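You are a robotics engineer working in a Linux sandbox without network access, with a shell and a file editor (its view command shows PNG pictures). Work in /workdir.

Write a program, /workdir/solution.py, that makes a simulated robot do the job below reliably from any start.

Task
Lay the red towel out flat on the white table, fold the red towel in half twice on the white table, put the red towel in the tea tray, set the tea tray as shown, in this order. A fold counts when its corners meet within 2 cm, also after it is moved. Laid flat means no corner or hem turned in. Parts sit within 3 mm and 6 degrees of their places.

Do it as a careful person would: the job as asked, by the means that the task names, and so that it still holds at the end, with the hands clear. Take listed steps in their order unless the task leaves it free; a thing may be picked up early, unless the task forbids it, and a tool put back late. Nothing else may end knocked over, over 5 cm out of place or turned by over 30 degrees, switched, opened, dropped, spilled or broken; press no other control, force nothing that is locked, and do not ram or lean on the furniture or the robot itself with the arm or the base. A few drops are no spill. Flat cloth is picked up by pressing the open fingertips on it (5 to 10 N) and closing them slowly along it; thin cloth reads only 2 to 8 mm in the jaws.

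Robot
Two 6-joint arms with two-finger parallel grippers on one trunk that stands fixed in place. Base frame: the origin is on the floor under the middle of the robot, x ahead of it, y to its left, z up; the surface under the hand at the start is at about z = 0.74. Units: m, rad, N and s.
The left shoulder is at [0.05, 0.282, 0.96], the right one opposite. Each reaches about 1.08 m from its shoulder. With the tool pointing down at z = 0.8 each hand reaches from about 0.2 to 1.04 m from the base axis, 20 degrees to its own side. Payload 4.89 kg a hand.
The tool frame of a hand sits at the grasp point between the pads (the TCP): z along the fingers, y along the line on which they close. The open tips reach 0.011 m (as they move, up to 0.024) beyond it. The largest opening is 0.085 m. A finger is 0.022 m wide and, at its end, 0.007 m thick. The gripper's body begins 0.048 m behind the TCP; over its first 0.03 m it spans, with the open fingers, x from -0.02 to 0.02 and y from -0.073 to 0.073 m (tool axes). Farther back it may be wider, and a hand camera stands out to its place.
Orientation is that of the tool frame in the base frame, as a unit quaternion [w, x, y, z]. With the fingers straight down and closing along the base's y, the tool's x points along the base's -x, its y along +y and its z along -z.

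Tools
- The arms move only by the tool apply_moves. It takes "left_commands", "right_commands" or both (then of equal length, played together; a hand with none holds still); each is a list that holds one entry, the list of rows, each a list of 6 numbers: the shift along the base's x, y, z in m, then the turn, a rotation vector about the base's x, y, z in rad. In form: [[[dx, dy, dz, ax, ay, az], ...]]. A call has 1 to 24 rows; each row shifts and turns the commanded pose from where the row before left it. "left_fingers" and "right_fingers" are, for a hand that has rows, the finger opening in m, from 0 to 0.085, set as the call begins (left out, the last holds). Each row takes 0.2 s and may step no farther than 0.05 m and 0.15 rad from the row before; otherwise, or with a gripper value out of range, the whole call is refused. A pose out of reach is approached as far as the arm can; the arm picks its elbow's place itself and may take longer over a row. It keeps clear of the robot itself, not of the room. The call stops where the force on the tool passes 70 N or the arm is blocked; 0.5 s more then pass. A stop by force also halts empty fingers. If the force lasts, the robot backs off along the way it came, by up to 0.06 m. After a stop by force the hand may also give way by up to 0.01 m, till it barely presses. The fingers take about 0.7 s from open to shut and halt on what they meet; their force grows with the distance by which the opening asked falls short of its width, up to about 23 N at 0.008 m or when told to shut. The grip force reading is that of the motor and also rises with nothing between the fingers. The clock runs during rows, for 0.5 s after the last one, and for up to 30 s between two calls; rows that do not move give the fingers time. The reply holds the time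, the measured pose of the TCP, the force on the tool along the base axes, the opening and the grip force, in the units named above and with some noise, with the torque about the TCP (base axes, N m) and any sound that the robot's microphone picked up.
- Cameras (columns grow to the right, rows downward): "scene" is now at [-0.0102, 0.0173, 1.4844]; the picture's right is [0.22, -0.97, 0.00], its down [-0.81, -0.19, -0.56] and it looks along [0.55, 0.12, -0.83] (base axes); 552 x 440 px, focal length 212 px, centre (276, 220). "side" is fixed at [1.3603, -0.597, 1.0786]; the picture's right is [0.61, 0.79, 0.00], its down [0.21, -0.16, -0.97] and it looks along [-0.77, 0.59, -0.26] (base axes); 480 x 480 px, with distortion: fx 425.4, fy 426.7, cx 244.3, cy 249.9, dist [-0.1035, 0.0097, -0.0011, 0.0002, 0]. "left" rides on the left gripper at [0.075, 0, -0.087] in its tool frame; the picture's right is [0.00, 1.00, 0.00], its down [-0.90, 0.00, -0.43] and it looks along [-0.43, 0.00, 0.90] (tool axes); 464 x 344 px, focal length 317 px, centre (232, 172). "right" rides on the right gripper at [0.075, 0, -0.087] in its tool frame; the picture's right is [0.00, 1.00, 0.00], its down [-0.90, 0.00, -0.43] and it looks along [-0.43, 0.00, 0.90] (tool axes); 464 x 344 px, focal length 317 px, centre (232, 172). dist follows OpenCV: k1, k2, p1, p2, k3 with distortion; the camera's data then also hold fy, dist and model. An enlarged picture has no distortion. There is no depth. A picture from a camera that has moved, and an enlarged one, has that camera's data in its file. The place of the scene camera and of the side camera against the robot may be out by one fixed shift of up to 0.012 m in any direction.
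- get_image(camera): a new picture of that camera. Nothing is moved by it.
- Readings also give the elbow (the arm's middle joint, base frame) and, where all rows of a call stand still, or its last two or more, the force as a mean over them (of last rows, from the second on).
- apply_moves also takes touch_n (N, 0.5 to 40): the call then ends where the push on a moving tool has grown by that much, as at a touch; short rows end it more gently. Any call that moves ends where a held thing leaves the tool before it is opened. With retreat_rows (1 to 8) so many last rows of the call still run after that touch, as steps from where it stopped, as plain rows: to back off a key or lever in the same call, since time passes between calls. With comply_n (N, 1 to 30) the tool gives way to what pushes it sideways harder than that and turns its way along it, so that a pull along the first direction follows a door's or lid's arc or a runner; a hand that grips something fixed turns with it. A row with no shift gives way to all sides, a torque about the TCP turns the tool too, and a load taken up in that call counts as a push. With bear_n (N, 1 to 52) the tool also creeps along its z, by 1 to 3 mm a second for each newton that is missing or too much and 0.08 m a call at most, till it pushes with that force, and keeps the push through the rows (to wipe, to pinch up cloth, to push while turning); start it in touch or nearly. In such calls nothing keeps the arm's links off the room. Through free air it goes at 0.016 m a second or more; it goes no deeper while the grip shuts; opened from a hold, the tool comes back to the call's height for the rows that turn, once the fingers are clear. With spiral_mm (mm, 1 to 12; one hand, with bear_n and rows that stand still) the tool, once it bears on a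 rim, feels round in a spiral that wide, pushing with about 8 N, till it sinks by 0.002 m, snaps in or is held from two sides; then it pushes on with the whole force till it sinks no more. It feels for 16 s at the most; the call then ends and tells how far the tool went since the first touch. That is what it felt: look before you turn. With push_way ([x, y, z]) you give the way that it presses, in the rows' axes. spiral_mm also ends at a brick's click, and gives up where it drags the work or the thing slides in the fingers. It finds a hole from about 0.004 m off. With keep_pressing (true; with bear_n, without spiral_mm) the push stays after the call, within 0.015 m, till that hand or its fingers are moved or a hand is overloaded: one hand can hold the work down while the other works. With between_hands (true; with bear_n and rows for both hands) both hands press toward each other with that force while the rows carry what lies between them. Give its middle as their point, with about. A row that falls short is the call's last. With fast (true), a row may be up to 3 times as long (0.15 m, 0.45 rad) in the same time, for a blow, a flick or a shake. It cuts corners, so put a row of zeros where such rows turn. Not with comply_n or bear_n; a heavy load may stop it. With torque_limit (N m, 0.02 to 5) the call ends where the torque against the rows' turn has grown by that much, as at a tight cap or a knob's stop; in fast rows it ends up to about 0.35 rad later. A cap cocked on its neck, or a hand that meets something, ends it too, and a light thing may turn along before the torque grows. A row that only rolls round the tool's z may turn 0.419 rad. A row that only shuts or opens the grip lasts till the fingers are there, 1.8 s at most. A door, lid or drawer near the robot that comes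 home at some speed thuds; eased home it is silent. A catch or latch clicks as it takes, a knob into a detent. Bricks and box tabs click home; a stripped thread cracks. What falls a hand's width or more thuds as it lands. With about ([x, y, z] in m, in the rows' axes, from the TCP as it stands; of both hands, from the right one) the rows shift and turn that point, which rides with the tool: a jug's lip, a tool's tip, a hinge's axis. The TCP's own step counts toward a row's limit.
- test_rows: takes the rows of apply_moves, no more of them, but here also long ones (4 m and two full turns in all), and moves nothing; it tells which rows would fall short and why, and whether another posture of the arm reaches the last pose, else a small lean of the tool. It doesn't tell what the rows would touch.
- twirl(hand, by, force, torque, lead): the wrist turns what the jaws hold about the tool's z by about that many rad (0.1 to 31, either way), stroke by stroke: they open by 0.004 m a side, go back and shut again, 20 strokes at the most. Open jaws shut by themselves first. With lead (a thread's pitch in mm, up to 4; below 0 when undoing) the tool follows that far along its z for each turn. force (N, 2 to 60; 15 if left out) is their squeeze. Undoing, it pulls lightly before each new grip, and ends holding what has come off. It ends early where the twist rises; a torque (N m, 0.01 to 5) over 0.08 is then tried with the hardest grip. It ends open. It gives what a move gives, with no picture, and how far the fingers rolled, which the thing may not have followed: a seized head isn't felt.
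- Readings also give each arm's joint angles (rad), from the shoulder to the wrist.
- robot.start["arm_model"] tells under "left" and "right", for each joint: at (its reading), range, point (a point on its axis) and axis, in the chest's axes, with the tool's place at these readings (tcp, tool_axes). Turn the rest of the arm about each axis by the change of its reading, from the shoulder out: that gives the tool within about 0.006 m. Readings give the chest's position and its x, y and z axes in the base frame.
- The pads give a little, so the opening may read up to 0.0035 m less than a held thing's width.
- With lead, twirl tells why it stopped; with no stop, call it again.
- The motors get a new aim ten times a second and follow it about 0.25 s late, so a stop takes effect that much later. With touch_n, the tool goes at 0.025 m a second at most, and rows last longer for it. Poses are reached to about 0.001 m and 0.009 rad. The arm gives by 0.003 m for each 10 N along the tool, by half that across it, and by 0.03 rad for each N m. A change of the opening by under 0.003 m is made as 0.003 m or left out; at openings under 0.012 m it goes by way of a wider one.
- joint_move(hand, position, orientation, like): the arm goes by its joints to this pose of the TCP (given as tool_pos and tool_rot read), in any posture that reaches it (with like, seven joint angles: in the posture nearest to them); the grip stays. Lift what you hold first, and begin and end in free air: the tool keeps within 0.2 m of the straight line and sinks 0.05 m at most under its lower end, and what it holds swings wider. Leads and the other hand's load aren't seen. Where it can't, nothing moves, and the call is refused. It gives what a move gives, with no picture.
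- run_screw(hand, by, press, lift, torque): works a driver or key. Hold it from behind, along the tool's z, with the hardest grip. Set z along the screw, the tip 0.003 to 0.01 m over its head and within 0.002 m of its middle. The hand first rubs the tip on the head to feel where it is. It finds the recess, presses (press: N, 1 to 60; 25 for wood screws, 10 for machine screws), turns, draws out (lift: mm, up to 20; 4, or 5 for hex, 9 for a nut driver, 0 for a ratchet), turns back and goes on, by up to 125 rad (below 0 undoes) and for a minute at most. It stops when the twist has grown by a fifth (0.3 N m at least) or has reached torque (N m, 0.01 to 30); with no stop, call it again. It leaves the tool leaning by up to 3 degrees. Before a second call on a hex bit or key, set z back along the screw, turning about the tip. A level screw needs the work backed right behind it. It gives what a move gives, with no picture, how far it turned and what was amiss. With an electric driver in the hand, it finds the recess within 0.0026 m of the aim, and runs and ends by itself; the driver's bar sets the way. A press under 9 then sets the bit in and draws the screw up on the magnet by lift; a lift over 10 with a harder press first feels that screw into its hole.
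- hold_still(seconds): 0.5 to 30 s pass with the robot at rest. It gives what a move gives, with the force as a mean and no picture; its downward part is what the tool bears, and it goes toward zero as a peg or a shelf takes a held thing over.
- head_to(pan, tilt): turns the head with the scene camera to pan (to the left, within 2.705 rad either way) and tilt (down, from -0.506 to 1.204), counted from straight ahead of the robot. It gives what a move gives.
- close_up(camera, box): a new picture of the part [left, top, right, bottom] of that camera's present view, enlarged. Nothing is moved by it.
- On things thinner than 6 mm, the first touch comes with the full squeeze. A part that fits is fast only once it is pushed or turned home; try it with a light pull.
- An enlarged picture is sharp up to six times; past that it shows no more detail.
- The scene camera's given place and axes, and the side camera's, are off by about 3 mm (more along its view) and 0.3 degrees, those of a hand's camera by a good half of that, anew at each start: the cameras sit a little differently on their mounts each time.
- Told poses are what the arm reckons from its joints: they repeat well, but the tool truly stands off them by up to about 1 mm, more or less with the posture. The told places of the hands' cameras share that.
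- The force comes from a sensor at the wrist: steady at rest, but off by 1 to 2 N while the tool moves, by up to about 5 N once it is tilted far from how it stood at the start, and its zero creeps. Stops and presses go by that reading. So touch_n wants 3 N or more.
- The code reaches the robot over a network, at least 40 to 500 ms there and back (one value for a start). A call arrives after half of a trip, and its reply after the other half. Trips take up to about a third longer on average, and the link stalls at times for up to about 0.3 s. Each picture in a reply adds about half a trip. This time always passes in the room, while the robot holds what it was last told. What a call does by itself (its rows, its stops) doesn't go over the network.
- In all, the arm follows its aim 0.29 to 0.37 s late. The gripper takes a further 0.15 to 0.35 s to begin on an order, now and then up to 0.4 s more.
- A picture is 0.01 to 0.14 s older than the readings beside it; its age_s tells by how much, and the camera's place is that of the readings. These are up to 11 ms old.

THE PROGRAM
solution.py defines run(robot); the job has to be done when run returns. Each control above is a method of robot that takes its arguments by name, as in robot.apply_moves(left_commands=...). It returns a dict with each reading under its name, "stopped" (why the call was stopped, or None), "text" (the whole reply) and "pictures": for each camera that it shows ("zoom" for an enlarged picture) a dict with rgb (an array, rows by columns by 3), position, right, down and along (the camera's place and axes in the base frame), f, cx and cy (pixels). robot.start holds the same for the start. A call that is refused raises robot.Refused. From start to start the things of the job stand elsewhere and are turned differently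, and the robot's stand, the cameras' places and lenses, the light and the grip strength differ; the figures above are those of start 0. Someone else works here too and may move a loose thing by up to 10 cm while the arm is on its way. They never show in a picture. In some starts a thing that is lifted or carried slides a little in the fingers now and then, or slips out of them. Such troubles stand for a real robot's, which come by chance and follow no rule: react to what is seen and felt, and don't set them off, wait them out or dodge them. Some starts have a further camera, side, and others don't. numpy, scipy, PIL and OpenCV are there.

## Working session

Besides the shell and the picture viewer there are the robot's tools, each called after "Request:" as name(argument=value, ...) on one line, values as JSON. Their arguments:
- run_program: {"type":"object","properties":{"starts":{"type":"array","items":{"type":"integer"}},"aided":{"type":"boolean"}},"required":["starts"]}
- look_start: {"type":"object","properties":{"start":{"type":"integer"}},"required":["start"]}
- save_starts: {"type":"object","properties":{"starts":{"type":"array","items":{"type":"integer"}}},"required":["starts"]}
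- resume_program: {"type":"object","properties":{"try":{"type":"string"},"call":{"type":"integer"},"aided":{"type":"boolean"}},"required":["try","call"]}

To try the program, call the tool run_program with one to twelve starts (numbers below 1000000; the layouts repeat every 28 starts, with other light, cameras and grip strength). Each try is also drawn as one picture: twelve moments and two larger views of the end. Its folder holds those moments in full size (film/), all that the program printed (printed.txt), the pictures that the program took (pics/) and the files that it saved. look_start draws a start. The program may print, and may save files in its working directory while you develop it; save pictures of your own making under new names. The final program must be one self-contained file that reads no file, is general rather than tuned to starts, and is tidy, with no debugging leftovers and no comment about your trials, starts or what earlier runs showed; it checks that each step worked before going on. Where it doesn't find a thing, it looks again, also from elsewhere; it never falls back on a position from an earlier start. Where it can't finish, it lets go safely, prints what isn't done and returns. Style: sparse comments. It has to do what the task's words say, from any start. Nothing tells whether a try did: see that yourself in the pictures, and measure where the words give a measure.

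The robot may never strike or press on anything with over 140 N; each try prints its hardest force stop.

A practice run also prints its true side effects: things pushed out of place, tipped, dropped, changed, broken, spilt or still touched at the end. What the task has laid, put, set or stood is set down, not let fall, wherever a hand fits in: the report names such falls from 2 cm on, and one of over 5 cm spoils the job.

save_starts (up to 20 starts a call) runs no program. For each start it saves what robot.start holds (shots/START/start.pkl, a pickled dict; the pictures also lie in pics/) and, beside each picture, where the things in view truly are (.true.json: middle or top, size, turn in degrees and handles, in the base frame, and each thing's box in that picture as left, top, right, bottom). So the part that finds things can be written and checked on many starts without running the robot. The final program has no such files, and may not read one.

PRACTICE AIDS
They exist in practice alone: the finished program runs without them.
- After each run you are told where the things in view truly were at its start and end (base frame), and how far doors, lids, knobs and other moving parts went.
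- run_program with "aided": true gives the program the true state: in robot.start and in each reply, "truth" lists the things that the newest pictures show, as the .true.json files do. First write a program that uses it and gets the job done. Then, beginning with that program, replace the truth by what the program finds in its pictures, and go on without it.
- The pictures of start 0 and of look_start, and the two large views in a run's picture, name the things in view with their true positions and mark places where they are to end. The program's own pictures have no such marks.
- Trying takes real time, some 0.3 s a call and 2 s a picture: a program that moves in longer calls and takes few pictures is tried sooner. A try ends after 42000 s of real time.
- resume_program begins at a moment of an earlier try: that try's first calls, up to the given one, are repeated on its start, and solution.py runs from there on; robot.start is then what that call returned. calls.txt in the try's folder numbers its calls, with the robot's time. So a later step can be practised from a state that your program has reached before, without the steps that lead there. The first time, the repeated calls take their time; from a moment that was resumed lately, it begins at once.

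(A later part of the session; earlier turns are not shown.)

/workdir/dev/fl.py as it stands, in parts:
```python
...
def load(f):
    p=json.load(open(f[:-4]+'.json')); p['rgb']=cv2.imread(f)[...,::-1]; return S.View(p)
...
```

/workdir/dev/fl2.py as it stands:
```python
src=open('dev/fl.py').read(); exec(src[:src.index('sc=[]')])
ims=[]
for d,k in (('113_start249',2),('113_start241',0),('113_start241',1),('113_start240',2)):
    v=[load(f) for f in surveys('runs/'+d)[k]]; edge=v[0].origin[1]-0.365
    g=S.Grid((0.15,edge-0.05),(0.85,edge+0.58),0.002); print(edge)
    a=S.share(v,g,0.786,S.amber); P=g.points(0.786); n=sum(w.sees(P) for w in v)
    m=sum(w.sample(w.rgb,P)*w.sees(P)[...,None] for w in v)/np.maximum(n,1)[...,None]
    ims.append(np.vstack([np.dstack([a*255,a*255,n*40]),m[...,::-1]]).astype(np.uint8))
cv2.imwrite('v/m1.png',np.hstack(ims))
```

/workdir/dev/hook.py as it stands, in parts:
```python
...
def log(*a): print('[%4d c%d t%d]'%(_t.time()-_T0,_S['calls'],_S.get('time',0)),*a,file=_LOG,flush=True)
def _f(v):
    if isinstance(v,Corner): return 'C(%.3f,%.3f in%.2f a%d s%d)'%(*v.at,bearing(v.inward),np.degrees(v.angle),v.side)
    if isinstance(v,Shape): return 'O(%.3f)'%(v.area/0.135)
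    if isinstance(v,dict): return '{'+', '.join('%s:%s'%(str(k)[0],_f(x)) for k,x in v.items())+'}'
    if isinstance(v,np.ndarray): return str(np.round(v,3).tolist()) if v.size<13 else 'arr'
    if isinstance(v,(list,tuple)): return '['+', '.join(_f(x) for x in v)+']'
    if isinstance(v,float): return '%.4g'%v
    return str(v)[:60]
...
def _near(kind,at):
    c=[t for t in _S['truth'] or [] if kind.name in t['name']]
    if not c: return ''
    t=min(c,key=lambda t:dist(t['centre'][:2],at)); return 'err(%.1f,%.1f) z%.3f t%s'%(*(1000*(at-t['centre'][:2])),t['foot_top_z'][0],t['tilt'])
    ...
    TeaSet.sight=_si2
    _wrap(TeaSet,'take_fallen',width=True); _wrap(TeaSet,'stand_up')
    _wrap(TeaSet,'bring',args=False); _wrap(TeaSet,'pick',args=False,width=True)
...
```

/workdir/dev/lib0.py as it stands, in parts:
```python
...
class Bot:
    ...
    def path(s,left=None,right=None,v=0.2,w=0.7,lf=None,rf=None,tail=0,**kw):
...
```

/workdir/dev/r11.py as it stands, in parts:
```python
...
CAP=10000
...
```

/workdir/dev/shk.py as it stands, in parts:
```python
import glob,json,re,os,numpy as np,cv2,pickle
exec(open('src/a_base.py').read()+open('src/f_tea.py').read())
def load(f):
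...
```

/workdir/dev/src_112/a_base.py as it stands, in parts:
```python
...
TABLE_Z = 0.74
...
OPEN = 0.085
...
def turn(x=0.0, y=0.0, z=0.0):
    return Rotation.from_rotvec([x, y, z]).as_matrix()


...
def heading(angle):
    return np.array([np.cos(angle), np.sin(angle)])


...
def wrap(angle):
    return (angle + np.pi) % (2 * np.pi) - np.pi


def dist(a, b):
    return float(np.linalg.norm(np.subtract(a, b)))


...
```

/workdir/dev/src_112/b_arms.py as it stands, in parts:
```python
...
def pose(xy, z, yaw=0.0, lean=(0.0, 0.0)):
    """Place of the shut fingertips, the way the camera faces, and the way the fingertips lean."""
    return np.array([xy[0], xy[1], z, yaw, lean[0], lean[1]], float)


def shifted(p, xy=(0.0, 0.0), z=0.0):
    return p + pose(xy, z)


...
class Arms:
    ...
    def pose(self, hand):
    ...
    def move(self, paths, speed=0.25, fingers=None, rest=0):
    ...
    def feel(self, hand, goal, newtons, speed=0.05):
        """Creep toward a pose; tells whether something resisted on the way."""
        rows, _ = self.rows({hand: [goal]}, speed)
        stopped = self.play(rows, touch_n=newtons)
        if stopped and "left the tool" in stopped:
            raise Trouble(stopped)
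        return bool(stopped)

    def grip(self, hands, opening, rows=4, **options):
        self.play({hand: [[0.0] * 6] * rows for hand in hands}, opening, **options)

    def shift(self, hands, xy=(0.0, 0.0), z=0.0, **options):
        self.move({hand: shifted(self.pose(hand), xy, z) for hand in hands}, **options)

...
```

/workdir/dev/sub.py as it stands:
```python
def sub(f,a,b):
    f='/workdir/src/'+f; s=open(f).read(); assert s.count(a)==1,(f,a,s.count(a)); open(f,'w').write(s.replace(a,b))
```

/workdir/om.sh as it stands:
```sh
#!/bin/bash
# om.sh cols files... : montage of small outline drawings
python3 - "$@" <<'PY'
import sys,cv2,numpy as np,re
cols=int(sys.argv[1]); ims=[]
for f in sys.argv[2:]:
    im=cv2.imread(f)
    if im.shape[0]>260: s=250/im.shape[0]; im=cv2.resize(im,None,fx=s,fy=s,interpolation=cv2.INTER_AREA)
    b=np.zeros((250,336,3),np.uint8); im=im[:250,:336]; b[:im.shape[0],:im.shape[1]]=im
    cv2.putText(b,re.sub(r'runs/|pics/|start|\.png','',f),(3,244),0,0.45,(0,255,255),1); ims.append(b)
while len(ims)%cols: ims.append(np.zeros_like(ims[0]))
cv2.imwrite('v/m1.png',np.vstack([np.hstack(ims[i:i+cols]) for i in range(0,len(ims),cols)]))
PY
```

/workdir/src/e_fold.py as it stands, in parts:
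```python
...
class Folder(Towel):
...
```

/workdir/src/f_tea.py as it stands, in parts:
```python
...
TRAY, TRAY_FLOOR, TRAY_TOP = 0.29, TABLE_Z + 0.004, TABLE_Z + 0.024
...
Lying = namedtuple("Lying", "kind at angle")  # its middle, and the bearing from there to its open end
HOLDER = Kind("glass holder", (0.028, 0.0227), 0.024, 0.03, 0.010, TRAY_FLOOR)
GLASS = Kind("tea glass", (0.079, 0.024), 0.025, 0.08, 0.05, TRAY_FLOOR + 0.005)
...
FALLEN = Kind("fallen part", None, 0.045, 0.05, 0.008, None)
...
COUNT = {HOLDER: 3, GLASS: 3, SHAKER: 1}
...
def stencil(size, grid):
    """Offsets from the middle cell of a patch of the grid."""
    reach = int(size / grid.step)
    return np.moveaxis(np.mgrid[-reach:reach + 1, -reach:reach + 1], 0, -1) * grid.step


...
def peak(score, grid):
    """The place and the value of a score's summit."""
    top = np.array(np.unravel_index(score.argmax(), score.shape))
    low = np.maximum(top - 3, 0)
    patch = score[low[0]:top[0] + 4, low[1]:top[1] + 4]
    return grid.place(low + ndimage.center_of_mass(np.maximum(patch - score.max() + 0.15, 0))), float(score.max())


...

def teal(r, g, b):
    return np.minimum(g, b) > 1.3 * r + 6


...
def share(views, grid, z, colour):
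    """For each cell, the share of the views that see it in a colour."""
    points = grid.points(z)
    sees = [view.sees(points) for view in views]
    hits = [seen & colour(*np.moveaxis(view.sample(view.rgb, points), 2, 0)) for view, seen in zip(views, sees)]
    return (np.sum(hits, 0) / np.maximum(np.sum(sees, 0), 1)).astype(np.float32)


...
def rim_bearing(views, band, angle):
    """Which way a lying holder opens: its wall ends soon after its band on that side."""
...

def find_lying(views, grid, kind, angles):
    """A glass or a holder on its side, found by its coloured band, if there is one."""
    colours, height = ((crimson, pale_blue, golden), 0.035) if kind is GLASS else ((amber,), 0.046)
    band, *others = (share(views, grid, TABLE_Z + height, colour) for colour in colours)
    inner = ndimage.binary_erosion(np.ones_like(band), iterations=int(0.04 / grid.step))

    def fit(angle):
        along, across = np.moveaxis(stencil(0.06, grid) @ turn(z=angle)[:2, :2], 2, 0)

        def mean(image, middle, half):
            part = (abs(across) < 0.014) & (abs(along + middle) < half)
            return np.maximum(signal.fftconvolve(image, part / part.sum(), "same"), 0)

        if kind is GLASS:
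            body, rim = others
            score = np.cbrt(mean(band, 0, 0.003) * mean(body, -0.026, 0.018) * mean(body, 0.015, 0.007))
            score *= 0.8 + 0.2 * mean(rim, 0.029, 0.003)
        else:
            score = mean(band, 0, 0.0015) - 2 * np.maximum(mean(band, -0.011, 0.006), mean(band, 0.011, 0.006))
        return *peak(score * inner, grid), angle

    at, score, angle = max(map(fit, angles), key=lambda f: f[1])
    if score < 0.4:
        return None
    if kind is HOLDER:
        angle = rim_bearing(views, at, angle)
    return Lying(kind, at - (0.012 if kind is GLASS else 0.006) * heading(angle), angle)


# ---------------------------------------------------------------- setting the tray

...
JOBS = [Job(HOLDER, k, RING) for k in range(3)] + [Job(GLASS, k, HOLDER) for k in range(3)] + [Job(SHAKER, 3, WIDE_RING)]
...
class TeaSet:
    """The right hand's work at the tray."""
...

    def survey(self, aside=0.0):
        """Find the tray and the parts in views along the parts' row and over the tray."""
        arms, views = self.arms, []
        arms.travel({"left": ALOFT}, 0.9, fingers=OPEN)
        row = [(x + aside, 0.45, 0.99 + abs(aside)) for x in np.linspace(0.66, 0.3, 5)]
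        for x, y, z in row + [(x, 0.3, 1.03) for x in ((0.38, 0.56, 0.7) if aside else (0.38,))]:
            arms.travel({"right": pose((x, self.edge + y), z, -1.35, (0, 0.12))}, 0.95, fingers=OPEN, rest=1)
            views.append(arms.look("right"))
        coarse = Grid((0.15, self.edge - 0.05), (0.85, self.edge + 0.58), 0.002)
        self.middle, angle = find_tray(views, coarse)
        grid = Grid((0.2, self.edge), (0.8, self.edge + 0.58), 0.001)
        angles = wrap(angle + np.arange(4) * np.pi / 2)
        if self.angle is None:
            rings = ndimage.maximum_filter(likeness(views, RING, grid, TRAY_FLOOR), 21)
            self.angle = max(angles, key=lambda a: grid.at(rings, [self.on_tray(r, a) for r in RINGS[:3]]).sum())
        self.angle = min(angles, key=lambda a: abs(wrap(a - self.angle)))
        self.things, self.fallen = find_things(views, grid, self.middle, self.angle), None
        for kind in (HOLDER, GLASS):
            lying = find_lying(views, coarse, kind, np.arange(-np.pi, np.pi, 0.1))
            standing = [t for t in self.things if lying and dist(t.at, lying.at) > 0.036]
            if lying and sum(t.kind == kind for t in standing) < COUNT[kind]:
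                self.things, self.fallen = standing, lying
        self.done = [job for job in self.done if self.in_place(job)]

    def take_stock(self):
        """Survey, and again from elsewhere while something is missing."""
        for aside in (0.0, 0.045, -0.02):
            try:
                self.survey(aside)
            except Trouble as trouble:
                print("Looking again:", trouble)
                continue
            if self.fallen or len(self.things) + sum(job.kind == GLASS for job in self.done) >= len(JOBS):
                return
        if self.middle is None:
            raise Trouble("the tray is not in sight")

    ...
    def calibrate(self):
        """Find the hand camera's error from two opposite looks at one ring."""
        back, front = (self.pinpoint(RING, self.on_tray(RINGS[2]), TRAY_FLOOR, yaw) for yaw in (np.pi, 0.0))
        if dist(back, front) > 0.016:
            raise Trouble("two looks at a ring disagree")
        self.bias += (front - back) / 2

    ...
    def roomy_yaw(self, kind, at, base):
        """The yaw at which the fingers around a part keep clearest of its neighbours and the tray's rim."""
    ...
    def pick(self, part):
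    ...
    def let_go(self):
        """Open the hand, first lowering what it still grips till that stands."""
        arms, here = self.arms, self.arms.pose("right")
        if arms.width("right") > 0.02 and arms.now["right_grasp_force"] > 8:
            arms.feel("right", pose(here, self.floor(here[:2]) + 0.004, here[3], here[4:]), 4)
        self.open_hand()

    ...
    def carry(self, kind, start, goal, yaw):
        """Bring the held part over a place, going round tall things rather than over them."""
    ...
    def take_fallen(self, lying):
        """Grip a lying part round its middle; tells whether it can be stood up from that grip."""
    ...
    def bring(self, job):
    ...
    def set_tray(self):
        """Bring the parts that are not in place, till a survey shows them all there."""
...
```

View /workdir/v/m1.png

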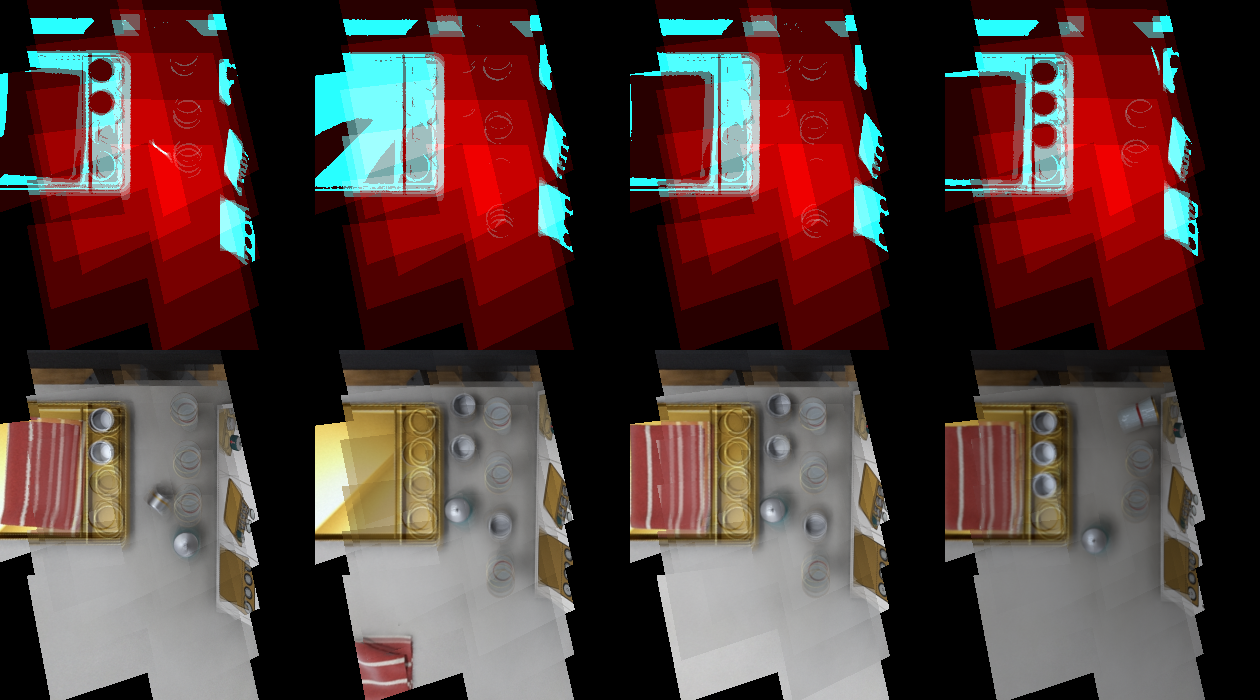

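```bash
cd /workdir && python3 - <<'E'
import sys,re; sys.path.insert(0,'dev')
from sub import sub
s=open('src/f_tea.py').read()
def block(a,b): return s[s.index(a):s.index(b)]
F='f_tea.py'
sub(F,'''def teal(r, g, b):''','''def silver(r, g, b):
    return np.maximum(abs(r - g), abs(g - b)) < 0.12 * (r + 20)


def teal(r, g, b):''')
sub(F,block('def find_lying','# ---------------------------------------------------------------- setting'),'''def find_lying(views, grid, kind, angles):
    """A glass or a holder on its side, found by its coloured band, if there is one."""
    colours, height = ((crimson, pale_blue, golden), 0.035) if kind is GLASS else ((amber, silver, silver), 0.046)
    band, body, rim = (share(views, grid, TABLE_Z + height, colour) for colour in colours)
    inner = ndimage.binary_erosion(np.ones_like(band), iterations=int(0.04 / grid.step))

    def fit(angle):
        along, across = np.moveaxis(stencil(0.06, grid) @ turn(z=angle)[:2, :2], 2, 0)

        def mean(image, middle, half):
            part = (abs(across) < 0.014) & (abs(along + middle) < half)
            return np.maximum(signal.fftconvolve(image, part / part.sum(), "same"), 0)

        if kind is GLASS:
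            score = np.cbrt(mean(band, 0, 0.003) * mean(body, -0.026, 0.018) * mean(body, 0.015, 0.007))
            score *= 0.8 + 0.2 * mean(rim, 0.029, 0.003)
        else:
            score = mean(band, 0, 0.0019) * (mean(body, -0.011, 0.007) * mean(rim, 0.011, 0.007)) ** 2
        return *peak(score * inner, grid), angle

    at, score, angle = max(map(fit, angles), key=lambda f: f[1])
    if score < 0.4:
        return None
    if kind is HOLDER:
        angle = rim_bearing(views, at, angle)
    return Lying(kind, at - (0.012 if kind is GLASS else 0.006) * heading(angle), angle)


''')
E
sed -i 's/origin\[1\]-0.365/origin[1]-0.507/' dev/fl.py dev/fl2.py; ./mk.sh
python3 dev/fl.py 6 '113_start249' '113_start240' 2>&1 | grep -v Warn; python3 dev/fl.py 3 '113_start23*' '113_start24[1-8]' '104_start22*' 2>&1 | grep -v Warn | awk '{printf "%s %s; ", $3, $4}'
```

```text
113_start249 6 0.36(0.19,-0.00) None 0.22(0.28,0.19) None
113_start249 6 0.38(0.19,0.19) None 0.22(0.28,0.19) None
113_start249 6 0.88(0.45,0.13) (array([0.452, 0.125]), np.float64(2.5)) 0.22(0.28,0.18) None
113_start249 16 0.87(0.45,0.13) (array([0.453, 0.126]), np.float64(2.5)) 0.21(0.29,0.18) None
113_start249 6 0.86(0.45,0.13) (array([0.453, 0.126]), np.float64(2.5)) 0.23(0.28,0.19) None
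113_start249 16 0.84(0.45,0.13) (array([0.453, 0.126]), np.float64(2.5)) 0.20(0.28,0.19) None
113_start240 6 0.36(0.19,-0.00) None 0.24(0.27,0.12) None
113_start240 6 0.34(0.19,-0.01) None 0.25(0.27,0.12) None
113_start240 6 0.79(0.26,0.23) (array([0.258, 0.224]), np.float64(1.86)) 0.70(0.27,0.20) (array([0.276, 0.187]), np.float64(1.86))
113_start240 6 0.81(0.55,0.16) (array([0.545, 0.158]), np.float64(0.2)) 0.70(0.52,0.16) (array([0.506, 0.152]), np.float64(0.26))
113_start240 6 0.79(0.55,0.16) (array([0.546, 0.158]), np.float64(0.2)) 0.69(0.52,0.16) (array([0.506, 0.152]), np.float64(0.26))
113_start240 6 0.80(0.55,0.16) (array([0.545, 0.159]), np.float64(0.2)) 0.69(0.52,0.16) (array([0.506, 0.153]), np.float64(0.26))
0.33(0.33,0.18) None; 0.36(0.19,-0.00) None; 0.36(0.29,-0.00) None; 0.36(0.19,0.00) None; 0.40(0.19,0.00) (array([0.2; 0.34(0.19,-0.00) None; 0.43(0.19,-0.04) (array([; 0.41(0.19,-0.04) (array([; 0.41(0.19,-0.03) (array([; 0.36(0.19,0.00) None; 0.35(0.20,0.20) None; 0.35(0.29,0.00) None; 0.33(0.39,0.26) None; 0.35(0.39,0.26) None; 0.34(0.39,0.26) None; 0.50(0.19,0.17) (array([0.196,; 0.50(0.19,0.18) (array([0.196,; 0.42(0.19,0.00) (array([0.184,; 0.41(0.19,0.18) (array([0.196,; 0.41(0.19,0.18) (array([0.196,; 0.47(0.19,0.17) (array([0.196,; 0.50(0.19,0.18) (array([0.197,; 0.50(0.19,0.17) (array([0.197,; 0.50(0.19,0.17) (array([0.197,; 0.42(0.39,0.26) (array([0.39; 0.40(0.39,0.26) (array([0.388,; 0.40(0.39,0.26) (array([0.389,; 0.40(0.19,-0.04) (array([; 0.35(0.19,-0.04) None; 0.39(0.19,-0.03) None; 0.43(0.19,-0.00) (array([; 0.42(0.19,0.19) (array([0.186,; 0.39(0.23,0.13) None; 0.36(0.19,-0.04) None; 0.38(0.19,-0.04) None; 0.41(0.19,-0.04) (array([; 0.39(0.19,-0.00) None; 0.37(0.19,-0.00) None; 0.39(0.19,-0.00) None; 0.35(0.19,-0.00) None; 0.36(0.19,-0.00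) None; 0.34(0.19,-0.00) None; 0.39(0.20,0.00) None; 0.36(0.19,-0.00) None; 0.35(0.19,0.00) None; 
```

```bash
cd /workdir && python3 - <<'E'
import sys,re; sys.path.insert(0,'dev')
from sub import sub
s=open('src/f_tea.py').read()
def block(a,b): return s[s.index(a):s.index(b)]
F='f_tea.py'
sub(F,'''    if score < 0.4:
        return None''','''    if score < (0.4 if kind is GLASS else 0.56):
        return None''')
sub(F,block('        for kind in (HOLDER, GLASS):\n            lying','        self.done = [job for job'),'''        for kind in (GLASS, HOLDER):
            lying = find_lying(views, coarse, kind, np.arange(-np.pi, np.pi, 0.1))
            standing = [t for t in self.things if lying and dist(t.at, lying.at) > 0.45 * kind.tall]
            if lying and self.lacks(kind, standing):
                self.things, self.fallen = standing, lying
                break
''')
sub(F,'''    def survey(self, aside=0.0):''','''    def lacks(self, kind, things):
        hidden = sum(job.seat == kind for job in self.done)
        return sum(t.kind == kind for t in things) + hidden < COUNT[kind]

    def survey(self, aside=0.0):''')
sub(F,'''if self.fallen or len(self.things) + sum(job.kind == GLASS for job in self.done) >= len(JOBS):''','''if self.fallen or not any(self.lacks(kind, self.things) for kind in COUNT):''')
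E
cat > dev/r21.py <<'E'
def run(robot):
    arms=Arms(robot); towel=Folder(arms); towel.survey(); tea=TeaSet(arms,towel.edge)
    rng=np.random.default_rng(int(abs(robot.start['right_tool_pos'][0])*1e4)+SEED)
    try:
        tea.take_stock(); tea.calibrate()
        mode=rng.choice(MODES); print('mode',mode)
        kind=HOLDER if mode[0]=='h' else GLASS
        c=[t for t in tea.things if t.kind is kind]; part=c[rng.integers(len(c))]
        if mode[0]=='g':
            for job in JOBS[:3]: tea.bring(job); tea.done.append(job)
        at=tea.pick(part)
        if mode=='gdrop':
            p=arms.pose('right'); a=rng.uniform(-2.6,-0.5)
            arms.move({'right':[shifted(p,z=0.03),pose(p,p[2]+0.02,p[3],0.55*np.sign(np.cos(a))*heading(p[3]))]}); arms.grip(['right'],OPEN,3); arms.shift(['right'],z=0.06)
        else:
            spot=np.array([0.68,tea.edge+0.065]); tea.carry(kind,at,spot,-np.pi/2)
            st=pose(spot,TABLE_Z+0.025,-np.pi/2,(0,1.56))
            arms.move({'right':[pose(spot,TABLE_Z+0.1,-np.pi/2,(0,0.6)),shifted(st,z=0.015)]},0.1,rest=2)
            arms.feel('right',shifted(st,z=-0.005),3,0.012); arms.grip(['right'],0.07,4)
            arms.move({"right": [shifted(st, -0.07 * Y,0.005), pose(spot - 0.07 * Y, 0.92, -np.pi / 2, (0, 0.7)),pose(spot, 0.92, -np.pi / 2)]}, 0.12)
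            tea.take_fallen(Lying(kind,spot+(kind.hold-kind.tall/2)*Y,-np.pi/2))
            if mode[1:]=='rim':
                goal=np.array([np.clip(at[0],0.3,0.5),tea.middle[1]+TRAY/2+0.029]); yaw=rng.choice([0,np.pi])
                tea.carry(FALLEN,spot,goal+0.02*Y,yaw); arms.move({'right':pose(goal+0.02*Y,TABLE_Z+0.012,yaw)},0.1); 
                arms.grip(['right'],0.07,3); arms.shift(['right'],z=0.014); arms.shift(['right'],-0.033*Y,speed=0.02); arms.shift(['right'],0.006*Y); arms.shift(['right'],z=0.07)
            else:
                yaw=tea.roomy_yaw(HOLDER,at,TABLE_Z)+rng.choice([0,np.pi])+rng.uniform(-0.3,0.3); yaw=np.clip(0.7+wrap(yaw-0.7),-1.6,3.1)
                tea.carry(FALLEN,spot,at,yaw); arms.move({'right':pose(at,TABLE_Z+0.03,yaw)},0.1); tea.let_go()
        log('SETUP done')
        _b=TeaSet.bring
        def b(self,job):
            _b(self,job)
            if job.kind is kind and not any(t.at[1]<self.edge+0.08 for t in self.things) and not self.lacks(kind,self.things): print('RECOVERED'); raise SystemExit
        TeaSet.bring=b
        tea.set_tray()
    except SystemExit: pass
    except Trouble as e: print('Trouble',e)
    log('END')
E
cat > dev/x.py <<'E'
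SEED=0; MODES=['hrow','hrow','hrim','gdrop','gdrop','grim']; CAP=260
E
sed -i "s/_wrap(TeaSet,'take_fallen',width=True)/_wrap(TeaSet,'set_aside',args=False); _wrap(TeaSet,'take_fallen',args=False,width=True)/" dev/hook.py
cat >> dev/hook.py <<'E'
_fl0=find_lying
def find_lying(views,grid,kind,angles):
    n=len(_S.get('sc',[])); r=_fl0(views,grid,kind,angles); s=max(_S['sc'][n:]); _S['sc']=_S['sc'][:n]
    if r or len(views)==1: log('LYING',kind.name,len(views),s,r and (_f(r[1:]),_near(kind,r.at)))
    return r
E
./mk.sh dev/r11.py dev/r21.py dev/x.py
```

```text
(no output)
```

Request:
run_program(starts=[238,239,240,241,242,243,244,245], aided=true)

```text
start 238: the program ran to its end; ended at 78 s after 44 calls; force stops 0; side effects: none; picture: runs/117_start238/film.png
truly, at the start (base frame, m): red towel middle [0.93, -0.049, 0.768], its own corners [[0.955, -0.044, 0.741], [1.036, -0.049, 0.741], [0.87, -0.022, 0.755], [0.772, -0.105, 0.743]], 17% lying open; white table top [0.87, 0.085, 0.74], turned 0.0 degrees; tea tray top [0.395, -0.138, 0.744], turned 0.0 degrees; glass holder middle [0.264, 0.096, 0.755], turned 17.0 degrees; gold-rimmed tea glass middle [0.468, 0.099, 0.78], turned 77.0 degrees; glass holder middle [0.34, 0.101, 0.755], turned -13.0 degrees; gold-rimmed tea glass middle [0.351, 0.189, 0.78], turned 18.0 degrees; glass holder middle [0.538, 0.182, 0.755], turned -140.0 degrees; gold-rimmed tea glass middle [0.44, 0.192, 0.78], turned 0.0 degrees; sugar shaker middle [0.272, 0.189, 0.772], turned 78.0 degrees; tea tray leaflet middle [0.44, 0.344, 0.873], turned 0.0 degrees; upholstery button middle [0.52, 0.5, 0.806], turned 90.0 degrees; tea tray middle [0.395, -0.095, 0.752], turned 0.0 degrees; upholstery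 button middle [0.52, 0.545, 0.806], turned 90.0 degrees; button press ram middle [0.36, 0.55, 0.896], slid to 0.0 (shut 0.0, open 0.042); fixings tray middle [0.66, 0.57, 0.82], turned 90.0 degrees
truly, at the end (base frame, m): red towel middle [0.93, -0.049, 0.768], its own corners [[0.955, -0.044, 0.741], [1.036, -0.049, 0.741], [0.87, -0.022, 0.755], [0.772, -0.105, 0.743]], 17% lying open; white table top [0.87, 0.085, 0.74], turned 0.0 degrees; tea tray top [0.395, -0.138, 0.744], turned 0.0 degrees; glass holder middle [0.29, 0.006, 0.759], turned -23.0 degrees; gold-rimmed tea glass middle [0.468, 0.099, 0.78], turned 77.0 degrees; glass holder middle [0.391, 0.102, 0.755], turned -13.0 degrees; gold-rimmed tea glass middle [0.351, 0.189, 0.78], turned 18.0 degrees; glass holder middle [0.538, 0.182, 0.755], turned -140.0 degrees; gold-rimmed tea glass middle [0.44, 0.192, 0.78], turned 0.0 degrees; sugar shaker middle [0.272, 0.189, 0.772], turned 78.0 degrees; tea tray middle [0.395, -0.095, 0.752], turned 0.0 degrees; tea tray leaflet middle [0.44, 0.344, 0.873], turned 0.0 degrees; upholstery button middle [0.52, 0.5, 0.806], turned 90.0 degrees
truly, parts that move: button press ram slides from 0 (shut) to 42 (open) mm: 0 at the start, 0 to 0 on the way, 0 at the end; button press lever turns from 0 (shut) to 80 (open) degrees: -0 at the start, -0 to -0 on the way, -0 at the end
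mode gdrop
Trouble the glass holder is not where it was

start 239: the program ran to its end; ended at 208 s after 120 calls; force stops 0; side effects: none; picture: runs/117_start239/film.png
truly, at the start (base frame, m): red towel middle [0.93, -0.049, 0.768], its own corners [[0.955, -0.044, 0.741], [1.036, -0.049, 0.741], [0.87, -0.022, 0.755], [0.772, -0.105, 0.743]], 17% lying open; white table top [0.87, 0.085, 0.74], turned 0.0 degrees; tea tray top [0.395, -0.138, 0.744], turned 0.0 degrees; glass holder middle [0.244, 0.095, 0.755], turned 1.0 degrees; gold-rimmed tea glass middle [0.28, 0.195, 0.78], turned -160.0 degrees; glass holder middle [0.362, 0.095, 0.755], turned -7.0 degrees; gold-rimmed tea glass middle [0.37, 0.183, 0.78], turned -26.0 degrees; glass holder middle [0.439, 0.097, 0.755], turned -12.0 degrees; gold-rimmed tea glass middle [0.492, 0.19, 0.78], turned 51.0 degrees; sugar shaker middle [0.514, 0.102, 0.772], turned -5.0 degrees; tea tray leaflet middle [0.44, 0.344, 0.873], turned 0.0 degrees; upholstery button middle [0.52, 0.5, 0.806], turned 90.0 degrees; hex nut middle [0.64, 0.543, 0.809], turned 90.0 degrees; upholstery button middle [0.52, 0.545, 0.806], turned 90.0 degrees; button press lever middle [0.375, 0.582, 1.125], turned to -0.0 degrees (shut 0.0, open 80.0); button press ram middle [0.36, 0.55, 0.896], slid to 0.0 (shut 0.0, open 0.042)
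truly, at the end (base frame, m): red towel middle [0.93, -0.049, 0.768], its own corners [[0.955, -0.044, 0.741], [1.036, -0.049, 0.741], [0.87, -0.022, 0.755], [0.772, -0.105, 0.743]], 17% lying open; white table top [0.87, 0.085, 0.74], turned 0.0 degrees; tea tray top [0.395, -0.138, 0.744], turned 0.0 degrees; glass holder middle [0.29, 0.006, 0.759], turned -15.0 degrees; gold-rimmed tea glass middle [0.28, 0.195, 0.78], turned -160.0 degrees; glass holder middle [0.357, 0.005, 0.759], turned -52.0 degrees; gold-rimmed tea glass middle [0.29, 0.006, 0.789], turned -29.0 degrees; glass holder middle [0.42, 0.005, 0.759], turned -14.0 degrees; gold-rimmed tea glass middle [0.492, 0.19, 0.78], turned 51.0 degrees; sugar shaker middle [0.514, 0.102, 0.772], turned -5.0 degrees; tea tray middle [0.395, -0.095, 0.752], turned 0.0 degrees; tea tray leaflet middle [0.44, 0.344, 0.873], turned 0.0 degrees
truly, parts that move: button press lever turns from 0 (shut) to 80 (open) degrees: -0 at the start, -0 to -0 on the way, -0 at the end; button press ram slides from 0 (shut) to 42 (open) mm: 0 at the start, 0 to 0 on the way, 0 at the end
mode gdrop
RECOVERED

start 240: the program ran to its end; ended at 335 s after 153 calls; force stops 0; side effects: none; picture: runs/117_start240/film.png
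truly, at the start (base frame, m): red towel middle [0.93, -0.049, 0.768], its own corners [[0.955, -0.044, 0.741], [1.036, -0.049, 0.741], [0.87, -0.022, 0.755], [0.772, -0.105, 0.743]], 17% lying open; white table top [0.87, 0.085, 0.74], turned 0.0 degrees; tea tray top [0.395, -0.138, 0.744], turned 0.0 degrees; glass holder middle [0.347, 0.111, 0.755], turned -88.0 degrees; gold-rimmed tea glass middle [0.256, 0.119, 0.78], turned 77.0 degrees; glass holder middle [0.444, 0.107, 0.755], turned 107.0 degrees; gold-rimmed tea glass middle [0.365, 0.206, 0.78], turned -4.0 degrees; glass holder middle [0.552, 0.2, 0.755], turned 160.0 degrees; gold-rimmed tea glass middle [0.446, 0.199, 0.78], turned -6.0 degrees; sugar shaker middle [0.528, 0.112, 0.772], turned -17.0 degrees; tea tray middle [0.395, -0.095, 0.752], turned 0.0 degrees; tea tray leaflet middle [0.44, 0.344, 0.873], turned 0.0 degrees; button press lever middle [0.375, 0.582, 1.125], turned to -0.0 degrees (shut 0.0, open 80.0); upholstery button middle [0.52, 0.545, 0.806], turned 90.0 degrees; fixings tray middle [0.66, 0.57, 0.82], turned 90.0 degrees; button press ram middle [0.36, 0.55, 0.896], slid to 0.0 (shut 0.0, open 0.042)
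truly, at the end (base frame, m): red towel middle [0.93, -0.049, 0.768], its own corners [[0.955, -0.044, 0.741], [1.036, -0.049, 0.741], [0.87, -0.022, 0.755], [0.772, -0.105, 0.743]], 17% lying open; white table top [0.87, 0.085, 0.74], turned 0.0 degrees; tea tray top [0.395, -0.138, 0.744], turned 0.0 degrees; glass holder middle [0.29, 0.006, 0.759], turned -113.0 degrees; gold-rimmed tea glass middle [0.256, 0.119, 0.78], turned 77.0 degrees; glass holder middle [0.356, 0.006, 0.759], turned 67.0 degrees; gold-rimmed tea glass middle [0.365, 0.206, 0.78], turned -4.0 degrees; glass holder middle [0.42, 0.004, 0.759], turned 132.0 degrees; gold-rimmed tea glass middle [0.289, 0.006, 0.789], turned 72.0 degrees; sugar shaker middle [0.528, 0.112, 0.772], turned -17.0 degrees; tea tray middle [0.395, -0.095, 0.752], turned 0.0 degrees; tea tray leaflet middle [0.44, 0.344, 0.873], turned 0.0 degrees
truly, parts that move: button press lever turns from 0 (shut) to 80 (open) degrees: -0 at the start, -0 to -0 on the way, -0 at the end; button press ram slides from 0 (shut) to 42 (open) mm: 0 at the start, 0 to 0 on the way, 0 at the end
mode grim
RECOVERED

start 241: the program ran to its end; ended at 238 s after 120 calls; force stops 0; side effects: none; picture: runs/117_start241/film.png
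truly, at the start (base frame, m): red towel middle [0.93, -0.099, 0.768], its own corners [[0.955, -0.094, 0.741], [1.036, -0.099, 0.741], [0.87, -0.072, 0.755], [0.772, -0.155, 0.743]], 17% lying open; white table top [0.87, 0.035, 0.74], turned 0.0 degrees; tea tray top [0.395, -0.188, 0.744], turned 0.0 degrees; glass holder middle [0.256, 0.053, 0.755], turned -4.0 degrees; gold-rimmed tea glass middle [0.28, 0.132, 0.78], turned -14.0 degrees; glass holder middle [0.343, 0.052, 0.755], turned -3.0 degrees; gold-rimmed tea glass middle [0.395, 0.134, 0.78], turned -36.0 degrees; glass holder middle [0.503, 0.129, 0.755], turned -72.0 degrees; gold-rimmed tea glass middle [0.591, 0.137, 0.78], turned 113.0 degrees; sugar shaker middle [0.468, 0.046, 0.772], turned -7.0 degrees; tea tray leaflet middle [0.436, 0.303, 0.873], turned -1.0 degrees; upholstery button middle [0.52, 0.45, 0.806], turned 90.0 degrees; fixings tray middle [0.66, 0.52, 0.82], turned 90.0 degrees; upholstery button middle [0.52, 0.495, 0.806], turned 90.0 degrees; hex nut middle [0.641, 0.532, 0.809], turned 91.0 degrees; tea tray middle [0.395, -0.145, 0.752], turned 0.0 degrees
truly, at the end (base frame, m): red towel middle [0.93, -0.099, 0.768], its own corners [[0.955, -0.094, 0.741], [1.036, -0.099, 0.741], [0.87, -0.072, 0.755], [0.772, -0.155, 0.743]], 17% lying open; white table top [0.87, 0.035, 0.74], turned 0.0 degrees; tea tray top [0.395, -0.188, 0.744], turned 0.0 degrees; glass holder middle [0.289, -0.045, 0.759], turned -39.0 degrees; gold-rimmed tea glass middle [0.28, 0.132, 0.78], turned -14.0 degrees; glass holder middle [0.356, -0.044, 0.759], turned -13.0 degrees; gold-rimmed tea glass middle [0.289, -0.045, 0.789], turned -13.0 degrees; glass holder middle [0.42,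 -0.046, 0.759], turned -95.0 degrees; gold-rimmed tea glass middle [0.609, 0.138, 0.78], turned 111.0 degrees; sugar shaker middle [0.468, 0.046, 0.772], turned -7.0 degrees; tea tray middle [0.395, -0.145, 0.752], turned 0.0 degrees; tea tray leaflet middle [0.436, 0.303, 0.873], turned -1.0 degrees
mode gdrop
RECOVERED

start 242: the program ran to its end; ended at 206 s after 87 calls; force stops 0; side effects: none; picture: runs/117_start242/film.png
truly, at the start (base frame, m): red towel middle [0.93, -0.049, 0.768], its own corners [[0.955, -0.044, 0.741], [1.036, -0.049, 0.741], [0.87, -0.022, 0.755], [0.772, -0.105, 0.743]], 17% lying open; white table top [0.87, 0.085, 0.74], turned 0.0 degrees; tea tray top [0.395, -0.138, 0.744], turned 0.0 degrees; glass holder middle [0.252, 0.124, 0.755], turned 74.0 degrees; gold-rimmed tea glass middle [0.269, 0.2, 0.78], turned 6.0 degrees; glass holder middle [0.35, 0.123, 0.755], turned 100.0 degrees; gold-rimmed tea glass middle [0.444, 0.203, 0.78], turned -96.0 degrees; glass holder middle [0.429, 0.112, 0.755], turned -79.0 degrees; gold-rimmed tea glass middle [0.518, 0.192, 0.78], turned 86.0 degrees; sugar shaker middle [0.518, 0.107, 0.772], turned 83.0 degrees; tea tray middle [0.395, -0.095, 0.752], turned 0.0 degrees; tea tray leaflet middle [0.44, 0.344, 0.873], turned 0.0 degrees; upholstery button middle [0.52, 0.5, 0.806], turned 90.0 degrees; fixings tray middle [0.66, 0.57, 0.82], turned 90.0 degrees; upholstery button middle [0.52, 0.59, 0.806], turned 90.0 degrees
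truly, at the end (base frame, m): red towel middle [0.93, -0.049, 0.768], its own corners [[0.955, -0.044, 0.741], [1.036, -0.049, 0.741], [0.87, -0.022, 0.755], [0.772, -0.105, 0.743]], 17% lying open; white table top [0.87, 0.085, 0.74], turned 0.0 degrees; tea tray top [0.395, -0.138, 0.744], turned 0.0 degrees; glass holder middle [0.252, 0.124, 0.755], turned 74.0 degrees; gold-rimmed tea glass middle [0.269, 0.2, 0.78], turned 6.0 degrees; glass holder middle [0.291, 0.006, 0.759], turned -167.0 degrees; gold-rimmed tea glass middle [0.444, 0.203, 0.78], turned -96.0 degrees; glass holder middle [0.429, 0.112, 0.755], turned -79.0 degrees; gold-rimmed tea glass middle [0.518, 0.192, 0.78], turned 86.0 degrees; sugar shaker middle [0.518, 0.107, 0.772], turned 83.0 degrees; tea tray middle [0.395, -0.095, 0.752], turned 0.0 degrees; tea tray leaflet middle [0.44, 0.344, 0.873], turned 0.0 degrees
truly, parts that move: button press lever turns from 0 (shut) to 80 (open) degrees: -0 at the start, -0 to -0 on the way, -0 at the end
mode hrow
RECOVERED

start 243: the program ran to its end; ended at 50 s after 26 calls; force stops 0; side effects: none; picture: runs/117_start243/film.png
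truly, at the start (base frame, m): red towel middle [0.93, -0.049, 0.768], its own corners [[0.955, -0.044, 0.741], [1.036, -0.049, 0.741], [0.87, -0.022, 0.755], [0.772, -0.105, 0.743]], 17% lying open; white table top [0.87, 0.085, 0.74], turned 0.0 degrees; tea tray top [0.395, -0.138, 0.744], turned 0.0 degrees; glass holder middle [0.247, 0.101, 0.755], turned 1.0 degrees; gold-rimmed tea glass middle [0.284, 0.184, 0.78], turned -70.0 degrees; glass holder middle [0.314, 0.096, 0.755], turned -7.0 degrees; gold-rimmed tea glass middle [0.433, 0.187, 0.78], turned -9.0 degrees; glass holder middle [0.462, 0.102, 0.755], turned -99.0 degrees; gold-rimmed tea glass middle [0.53, 0.188, 0.78], turned -102.0 degrees; sugar shaker middle [0.55, 0.112, 0.772], turned -7.0 degrees; tea tray leaflet middle [0.445, 0.334, 0.873], turned 1.0 degrees; fixings tray middle [0.66, 0.57, 0.82], turned 90.0 degrees; upholstery button middle [0.52, 0.545, 0.806], turned 90.0 degrees; tea tray middle [0.395, -0.095, 0.752], turned 0.0 degrees; upholstery button middle [0.52, 0.59, 0.806], turned 90.0 degrees; button press lever middle [0.375, 0.582, 1.125], turned to -0.0 degrees (shut 0.0, open 80.0)
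truly, at the end (base frame, m): red towel middle [0.93, -0.049, 0.768], its own corners [[0.955, -0.044, 0.741], [1.036, -0.049, 0.741], [0.87, -0.022, 0.755], [0.772, -0.105, 0.743]], 17% lying open; white table top [0.87, 0.085, 0.74], turned 0.0 degrees; tea tray top [0.395, -0.138, 0.744], turned 0.0 degrees; glass holder middle [0.254, 0.13, 0.755], turned 0.0 degrees; gold-rimmed tea glass middle [0.284, 0.184, 0.78], turned -70.0 degrees; glass holder middle [0.314, 0.096, 0.755], turned -7.0 degrees; gold-rimmed tea glass middle [0.433, 0.187, 0.78], turned -9.0 degrees; glass holder middle [0.462, 0.102, 0.755], turned -99.0 degrees; gold-rimmed tea glass middle [0.53, 0.188, 0.78], turned -102.0 degrees; sugar shaker middle [0.55, 0.112, 0.772], turned -7.0 degrees; tea tray middle [0.395, -0.095, 0.752], turned 0.0 degrees; tea tray leaflet middle [0.445, 0.334, 0.873], turned 1.0 degrees
truly, parts that move: button press lever turns from 0 (shut) to 80 (open) degrees: -0 at the start, -0 to -0 on the way, -0 at the end
mode hrow
Trouble the glass holder is not where it was

start 244: the program ran to its end; ended at 248 s after 116 calls; force stops 0; side effects: none; picture: runs/117_start244/film.png
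truly, at the start (base frame, m): red towel middle [0.93, -0.049, 0.768], its own corners [[0.955, -0.044, 0.741], [1.036, -0.049, 0.741], [0.87, -0.022, 0.755], [0.772, -0.105, 0.743]], 17% lying open; white table top [0.87, 0.085, 0.74], turned 0.0 degrees; tea tray top [0.395, -0.138, 0.744], turned 0.0 degrees; glass holder middle [0.277, 0.106, 0.755], turned 5.0 degrees; gold-rimmed tea glass middle [0.259, 0.198, 0.78], turned -126.0 degrees; glass holder middle [0.37, 0.105, 0.755], turned 93.0 degrees; gold-rimmed tea glass middle [0.344, 0.179, 0.78], turned -11.0 degrees; glass holder middle [0.437, 0.116, 0.755], turned -3.0 degrees; gold-rimmed tea glass middle [0.479, 0.203, 0.78], turned 4.0 degrees; sugar shaker middle [0.534, 0.133, 0.772], turned 1.0 degrees; tea tray leaflet middle [0.44, 0.344, 0.873], turned 0.0 degrees; hex nut middle [0.64, 0.543, 0.809], turned 90.0 degrees; upholstery button middle [0.52, 0.5, 0.806], turned 90.0 degrees; hex nut middle [0.686, 0.545, 0.809], turned 92.0 degrees; fixings tray middle [0.66, 0.57, 0.82], turned 90.0 degrees; hex nut middle [0.685, 0.58, 0.809], turned 92.0 degrees
truly, at the end (base frame, m): red towel middle [0.93, -0.049, 0.768], its own corners [[0.955, -0.044, 0.741], [1.036, -0.049, 0.741], [0.87, -0.022, 0.755], [0.772, -0.105, 0.743]], 17% lying open; white table top [0.87, 0.085, 0.74], turned 0.0 degrees; tea tray top [0.395, -0.138, 0.744], turned 0.0 degrees; glass holder middle [0.277, 0.106, 0.755], turned 5.0 degrees; gold-rimmed tea glass middle [0.259, 0.198, 0.78], turned -126.0 degrees; glass holder middle [0.29, 0.005, 0.759], turned -88.0 degrees; gold-rimmed tea glass middle [0.641, 0.137, 0.78], turned -12.0 degrees; glass holder middle [0.437, 0.116, 0.755], turned -3.0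 degrees; gold-rimmed tea glass middle [0.479, 0.203, 0.78], turned 4.0 degrees; sugar shaker middle [0.534, 0.133, 0.772], turned 1.0 degrees; tea tray middle [0.395, -0.095, 0.752], turned 0.0 degrees; tea tray leaflet middle [0.44, 0.344, 0.873], turned 0.0 degrees
truly, parts that move: button press lever turns from 0 (shut) to 80 (open) degrees: -0 at the start, -0 to -0 on the way, -0 at the end; button press ram slides from 0 (shut) to 42 (open) mm: 0 at the start, 0 to 0 on the way, 0 at the end
mode hrim
RECOVERED

start 245: the program ran to its end; ended at 327 s after 139 calls; force stops 0; side effects: none; picture: runs/117_start245/film.png
truly, at the start (base frame, m): red towel middle [0.93, -0.049, 0.768], its own corners [[0.955, -0.044, 0.741], [1.036, -0.049, 0.741], [0.87, -0.022, 0.755], [0.772, -0.105, 0.743]], 17% lying open; white table top [0.87, 0.085, 0.74], turned 0.0 degrees; tea tray top [0.395, -0.138, 0.744], turned 0.0 degrees; glass holder middle [0.256, 0.102, 0.755], turned 150.0 degrees; gold-rimmed tea glass middle [0.294, 0.191, 0.78], turned -2.0 degrees; glass holder middle [0.354, 0.097, 0.755], turned -174.0 degrees; gold-rimmed tea glass middle [0.366, 0.175, 0.78], turned 15.0 degrees; glass holder middle [0.433, 0.098, 0.755], turned 5.0 degrees; gold-rimmed tea glass middle [0.451, 0.185, 0.78], turned 31.0 degrees; sugar shaker middle [0.54, 0.175, 0.772], turned 125.0 degrees; hex nut middle [0.642, 0.51, 0.809], turned 89.0 degrees; hex nut middle [0.686, 0.508, 0.809], turned 93.0 degrees; tea tray leaflet middle [0.45, 0.332, 0.873], turned 0.0 degrees; hex nut middle [0.64, 0.543, 0.809], turned 90.0 degrees; upholstery button middle [0.52, 0.5, 0.806], turned 90.0 degrees; hex nut middle [0.686, 0.545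, 0.809], turned 92.0 degrees
truly, at the end (base frame, m): red towel middle [0.93, -0.049, 0.768], its own corners [[0.955, -0.044, 0.741], [1.036, -0.049, 0.741], [0.87, -0.022, 0.755], [0.772, -0.105, 0.743]], 17% lying open; white table top [0.87, 0.085, 0.74], turned 0.0 degrees; tea tray top [0.395, -0.138, 0.744], turned 0.0 degrees; glass holder middle [0.42, 0.005, 0.759], turned 132.0 degrees; gold-rimmed tea glass middle [0.29, 0.007, 0.789], turned 79.0 degrees; glass holder middle [0.29, 0.007, 0.759], turned 145.0 degrees; gold-rimmed tea glass middle [0.366, 0.175, 0.78], turned 15.0 degrees; glass holder middle [0.356, 0.004, 0.759], turned -76.0 degrees; gold-rimmed tea glass middle [0.451, 0.185, 0.78], turned 31.0 degrees; sugar shaker middle [0.54, 0.175, 0.772], turned 125.0 degrees; tea tray middle [0.395, -0.095, 0.752], turned 0.0 degrees; tea tray leaflet middle [0.45, 0.332, 0.873], turned 0.0 degrees
truly, parts that move: button press lever turns from 0 (shut) to 80 (open) degrees: -0 at the start, -0 to -0 on the way, -0 at the end; button press ram slides from 0 (shut) to 42 (open) mm: 0 at the start, 0 to 0 on the way, 0 at the end
mode grim
RECOVERED
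```

```bash
cd /workdir; for s in 239 240 241 242 244 245; do echo == $s; grep -h "LYING\|take_fallen\|stand_up\|SETUP\|set_aside\|stop\|!\|END" runs/117_start$s/log.txt | sed 's/\[tea glass.*\]\], //' | cut -c1-150; done; python3 - <<'E'
import glob,json,cv2,numpy as np
fs=[]
for s in (240,244,245):
    n=0
    for f in sorted(glob.glob('/workdir/runs/117_start%d/pics/*_right.png'%s)):
        p=json.load(open(f[:-4]+'.json')); t=glob.glob(f[:-4]+'.true.json')
        if abs(p['position'][2]-0.946)<0.0025: fs.append(f)
print([f[14:] for f in fs]); open('/workdir/v/l.txt','w').write(' '.join(fs))
E
./om.sh 3 $(cat v/l.txt)
```

```text
== 239
[ 195 c92 t158] SETUP done
[ 259 c120 t208] END
== 240
[ 251 c98 t200] LYING tea glass 1 0.77 ('[[0.682, -0.196], -1.571]', 'err(-3.9,11.8) z0.729 t87')
[ 254 c100 t202] LYING tea glass 1 0.78 ('[[0.683, -0.196], -1.571]', 'err(-2.9,11.8) z0.729 t87')
[ 263 c103 t211] < take_fallen True w 0.0852 0.0400 
[ 284 c110 t226] SETUP done
[ 316 c124 t250] LYING tea glass 6 0.7 ('[[0.453, 0.099], 0.05841]', 'err(-6.5,0.4) z0.729 t87')
[ 316 c124 t250] > stand_up
[ 332 c127 t266] LYING tea glass 1 0.77 ('[[0.447, 0.096], 0.008407]', 'err(-11.6,-2.6) z0.729 t87')
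[ 335 c129 t268] LYING tea glass 1 0.59 ('[[0.448, 0.097], 0.008407]', 'err(-11.1,-1.9) z0.729 t87')
[ 343 c132 t277] < take_fallen True w 0.0852 0.0400 
[ 419 c153 t334] END
== 241
[ 231 c92 t181] SETUP done
[ 303 c120 t237] END
== 242
[ 120 c36 t88] LYING glass holder 1 0.99 ('[[0.682, -0.222], -1.571]', 'err(-2.5,-2.0) z0.739 t90')
[ 123 c38 t90] LYING glass holder 1 0.96 ('[[0.68, -0.222], -1.571]', 'err(-4.0,-1.8) z0.739 t90')
[ 132 c41 t99] < take_fallen True w 0.0850 0.0468 
[ 149 c46 t112] SETUP done
[ 176 c59 t130] LYING glass holder 6 0.9 ('[[0.354, 0.128], 2.9]', 'err(0.6,5.7) z0.735 t90')
[ 176 c59 t130] > stand_up
[ 185 c61 t140] LYING glass holder 1 0.81 ('[[0.349, 0.12], 2.85]', 'err(-3.6,-2.3) z0.735 t90')
[ 188 c63 t143] LYING glass holder 1 0.82 ('[[0.35, 0.121], 2.85]', 'err(-3.0,-0.9) z0.735 t90')
[ 196 c66 t152] < take_fallen True w 0.0850 0.0468 
[ 264 c87 t205] END
== 244
[ 108 c36 t80] LYING glass holder 1 1.0 ('[[0.676, -0.229], -1.571]', 'err(-1.4,-4.7) z0.730 t90')
[ 110 c38 t82] LYING glass holder 1 0.98 ('[[0.676, -0.228], -1.571]', 'err(-0.7,-4.5) z0.730 t90')
[ 118 c41 t90] < take_fallen True w 0.0851 0.0472 
[ 140 c49 t106] SETUP done
[ 170 c63 t127] LYING glass holder 6 0.89 ('[[0.366, 0.093], 0]', 'err(-2.0,5.3) z0.735 t90')
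[ 170 c63 t127] > stand_up
[ 201 c74 t154] < set_aside [[tea glass, [0.079, 0.024], 0.025, 0.08, 0.05, 0.749], [0.64, 0.136]]  
[ 209 c77 t162] LYING glass holder 1 1.0 ('[[0.372, 0.088], 0]', 'err(3.7,-0.1) z0.735 t90')
[ 211 c79 t164] LYING glass holder 1 0.99 ('[[0.372, 0.09], 0]', 'err(3.7,2.0) z0.735 t90')
[ 218 c82 t171] < take_fallen False w 0.0851 0.0449 
[ 237 c89 t184] LYING glass holder 1 1.0 ('[[0.701, -0.12], 0.004]', 'err(4.1,1.9) z0.739 t90')
[ 239 c91 t186] LYING glass holder 1 0.99 ('[[0.701, -0.12], 0.004]', 'err(4.0,1.8) z0.739 t90')
[ 247 c94 t194] < take_fallen True w 0.0851 0.0479 
[ 317 c116 t248] END
== 245
[ 239 c84 t186] LYING tea glass 1 0.76 ('[[0.679, -0.202], -1.571]', 'err(0.1,11.6) z0.730 t86')
[ 242 c86 t188] LYING tea glass 1 0.76 ('[[0.679, -0.203], -1.571]', 'err(0.1,11.2) z0.730 t86')
[ 251 c89 t198] < take_fallen True w 0.0851 0.0395 
[ 276 c96 t214] SETUP done
[ 309 c110 t239] LYING tea glass 6 0.69 ('[[0.3, 0.095], 0.05841]', 'err(-13.2,0.4) z0.730 t87')
[ 309 c110 t239] > stand_up
[ 324 c113 t255] LYING tea glass 1 0.76 ('[[0.302, 0.094], 0.008407]', 'err(-11.3,-0.6) z0.730 t87')
[ 327 c115 t258] LYING tea glass 1 0.76 ('[[0.301, 0.095], 0.008407]', 'err(-11.8,0.3) z0.730 t87')
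[ 337 c118 t267] < take_fallen True w 0.0851 0.0395 
[ 417 c139 t326] END
['117_start240/pics/126_right.png', '117_start240/pics/159_right.png', '117_start244/pics/049_right.png', '117_start244/pics/100_right.png', '117_start244/pics/114_right.png', '117_start245/pics/111_right.png', '117_start245/pics/145_right.png']
```

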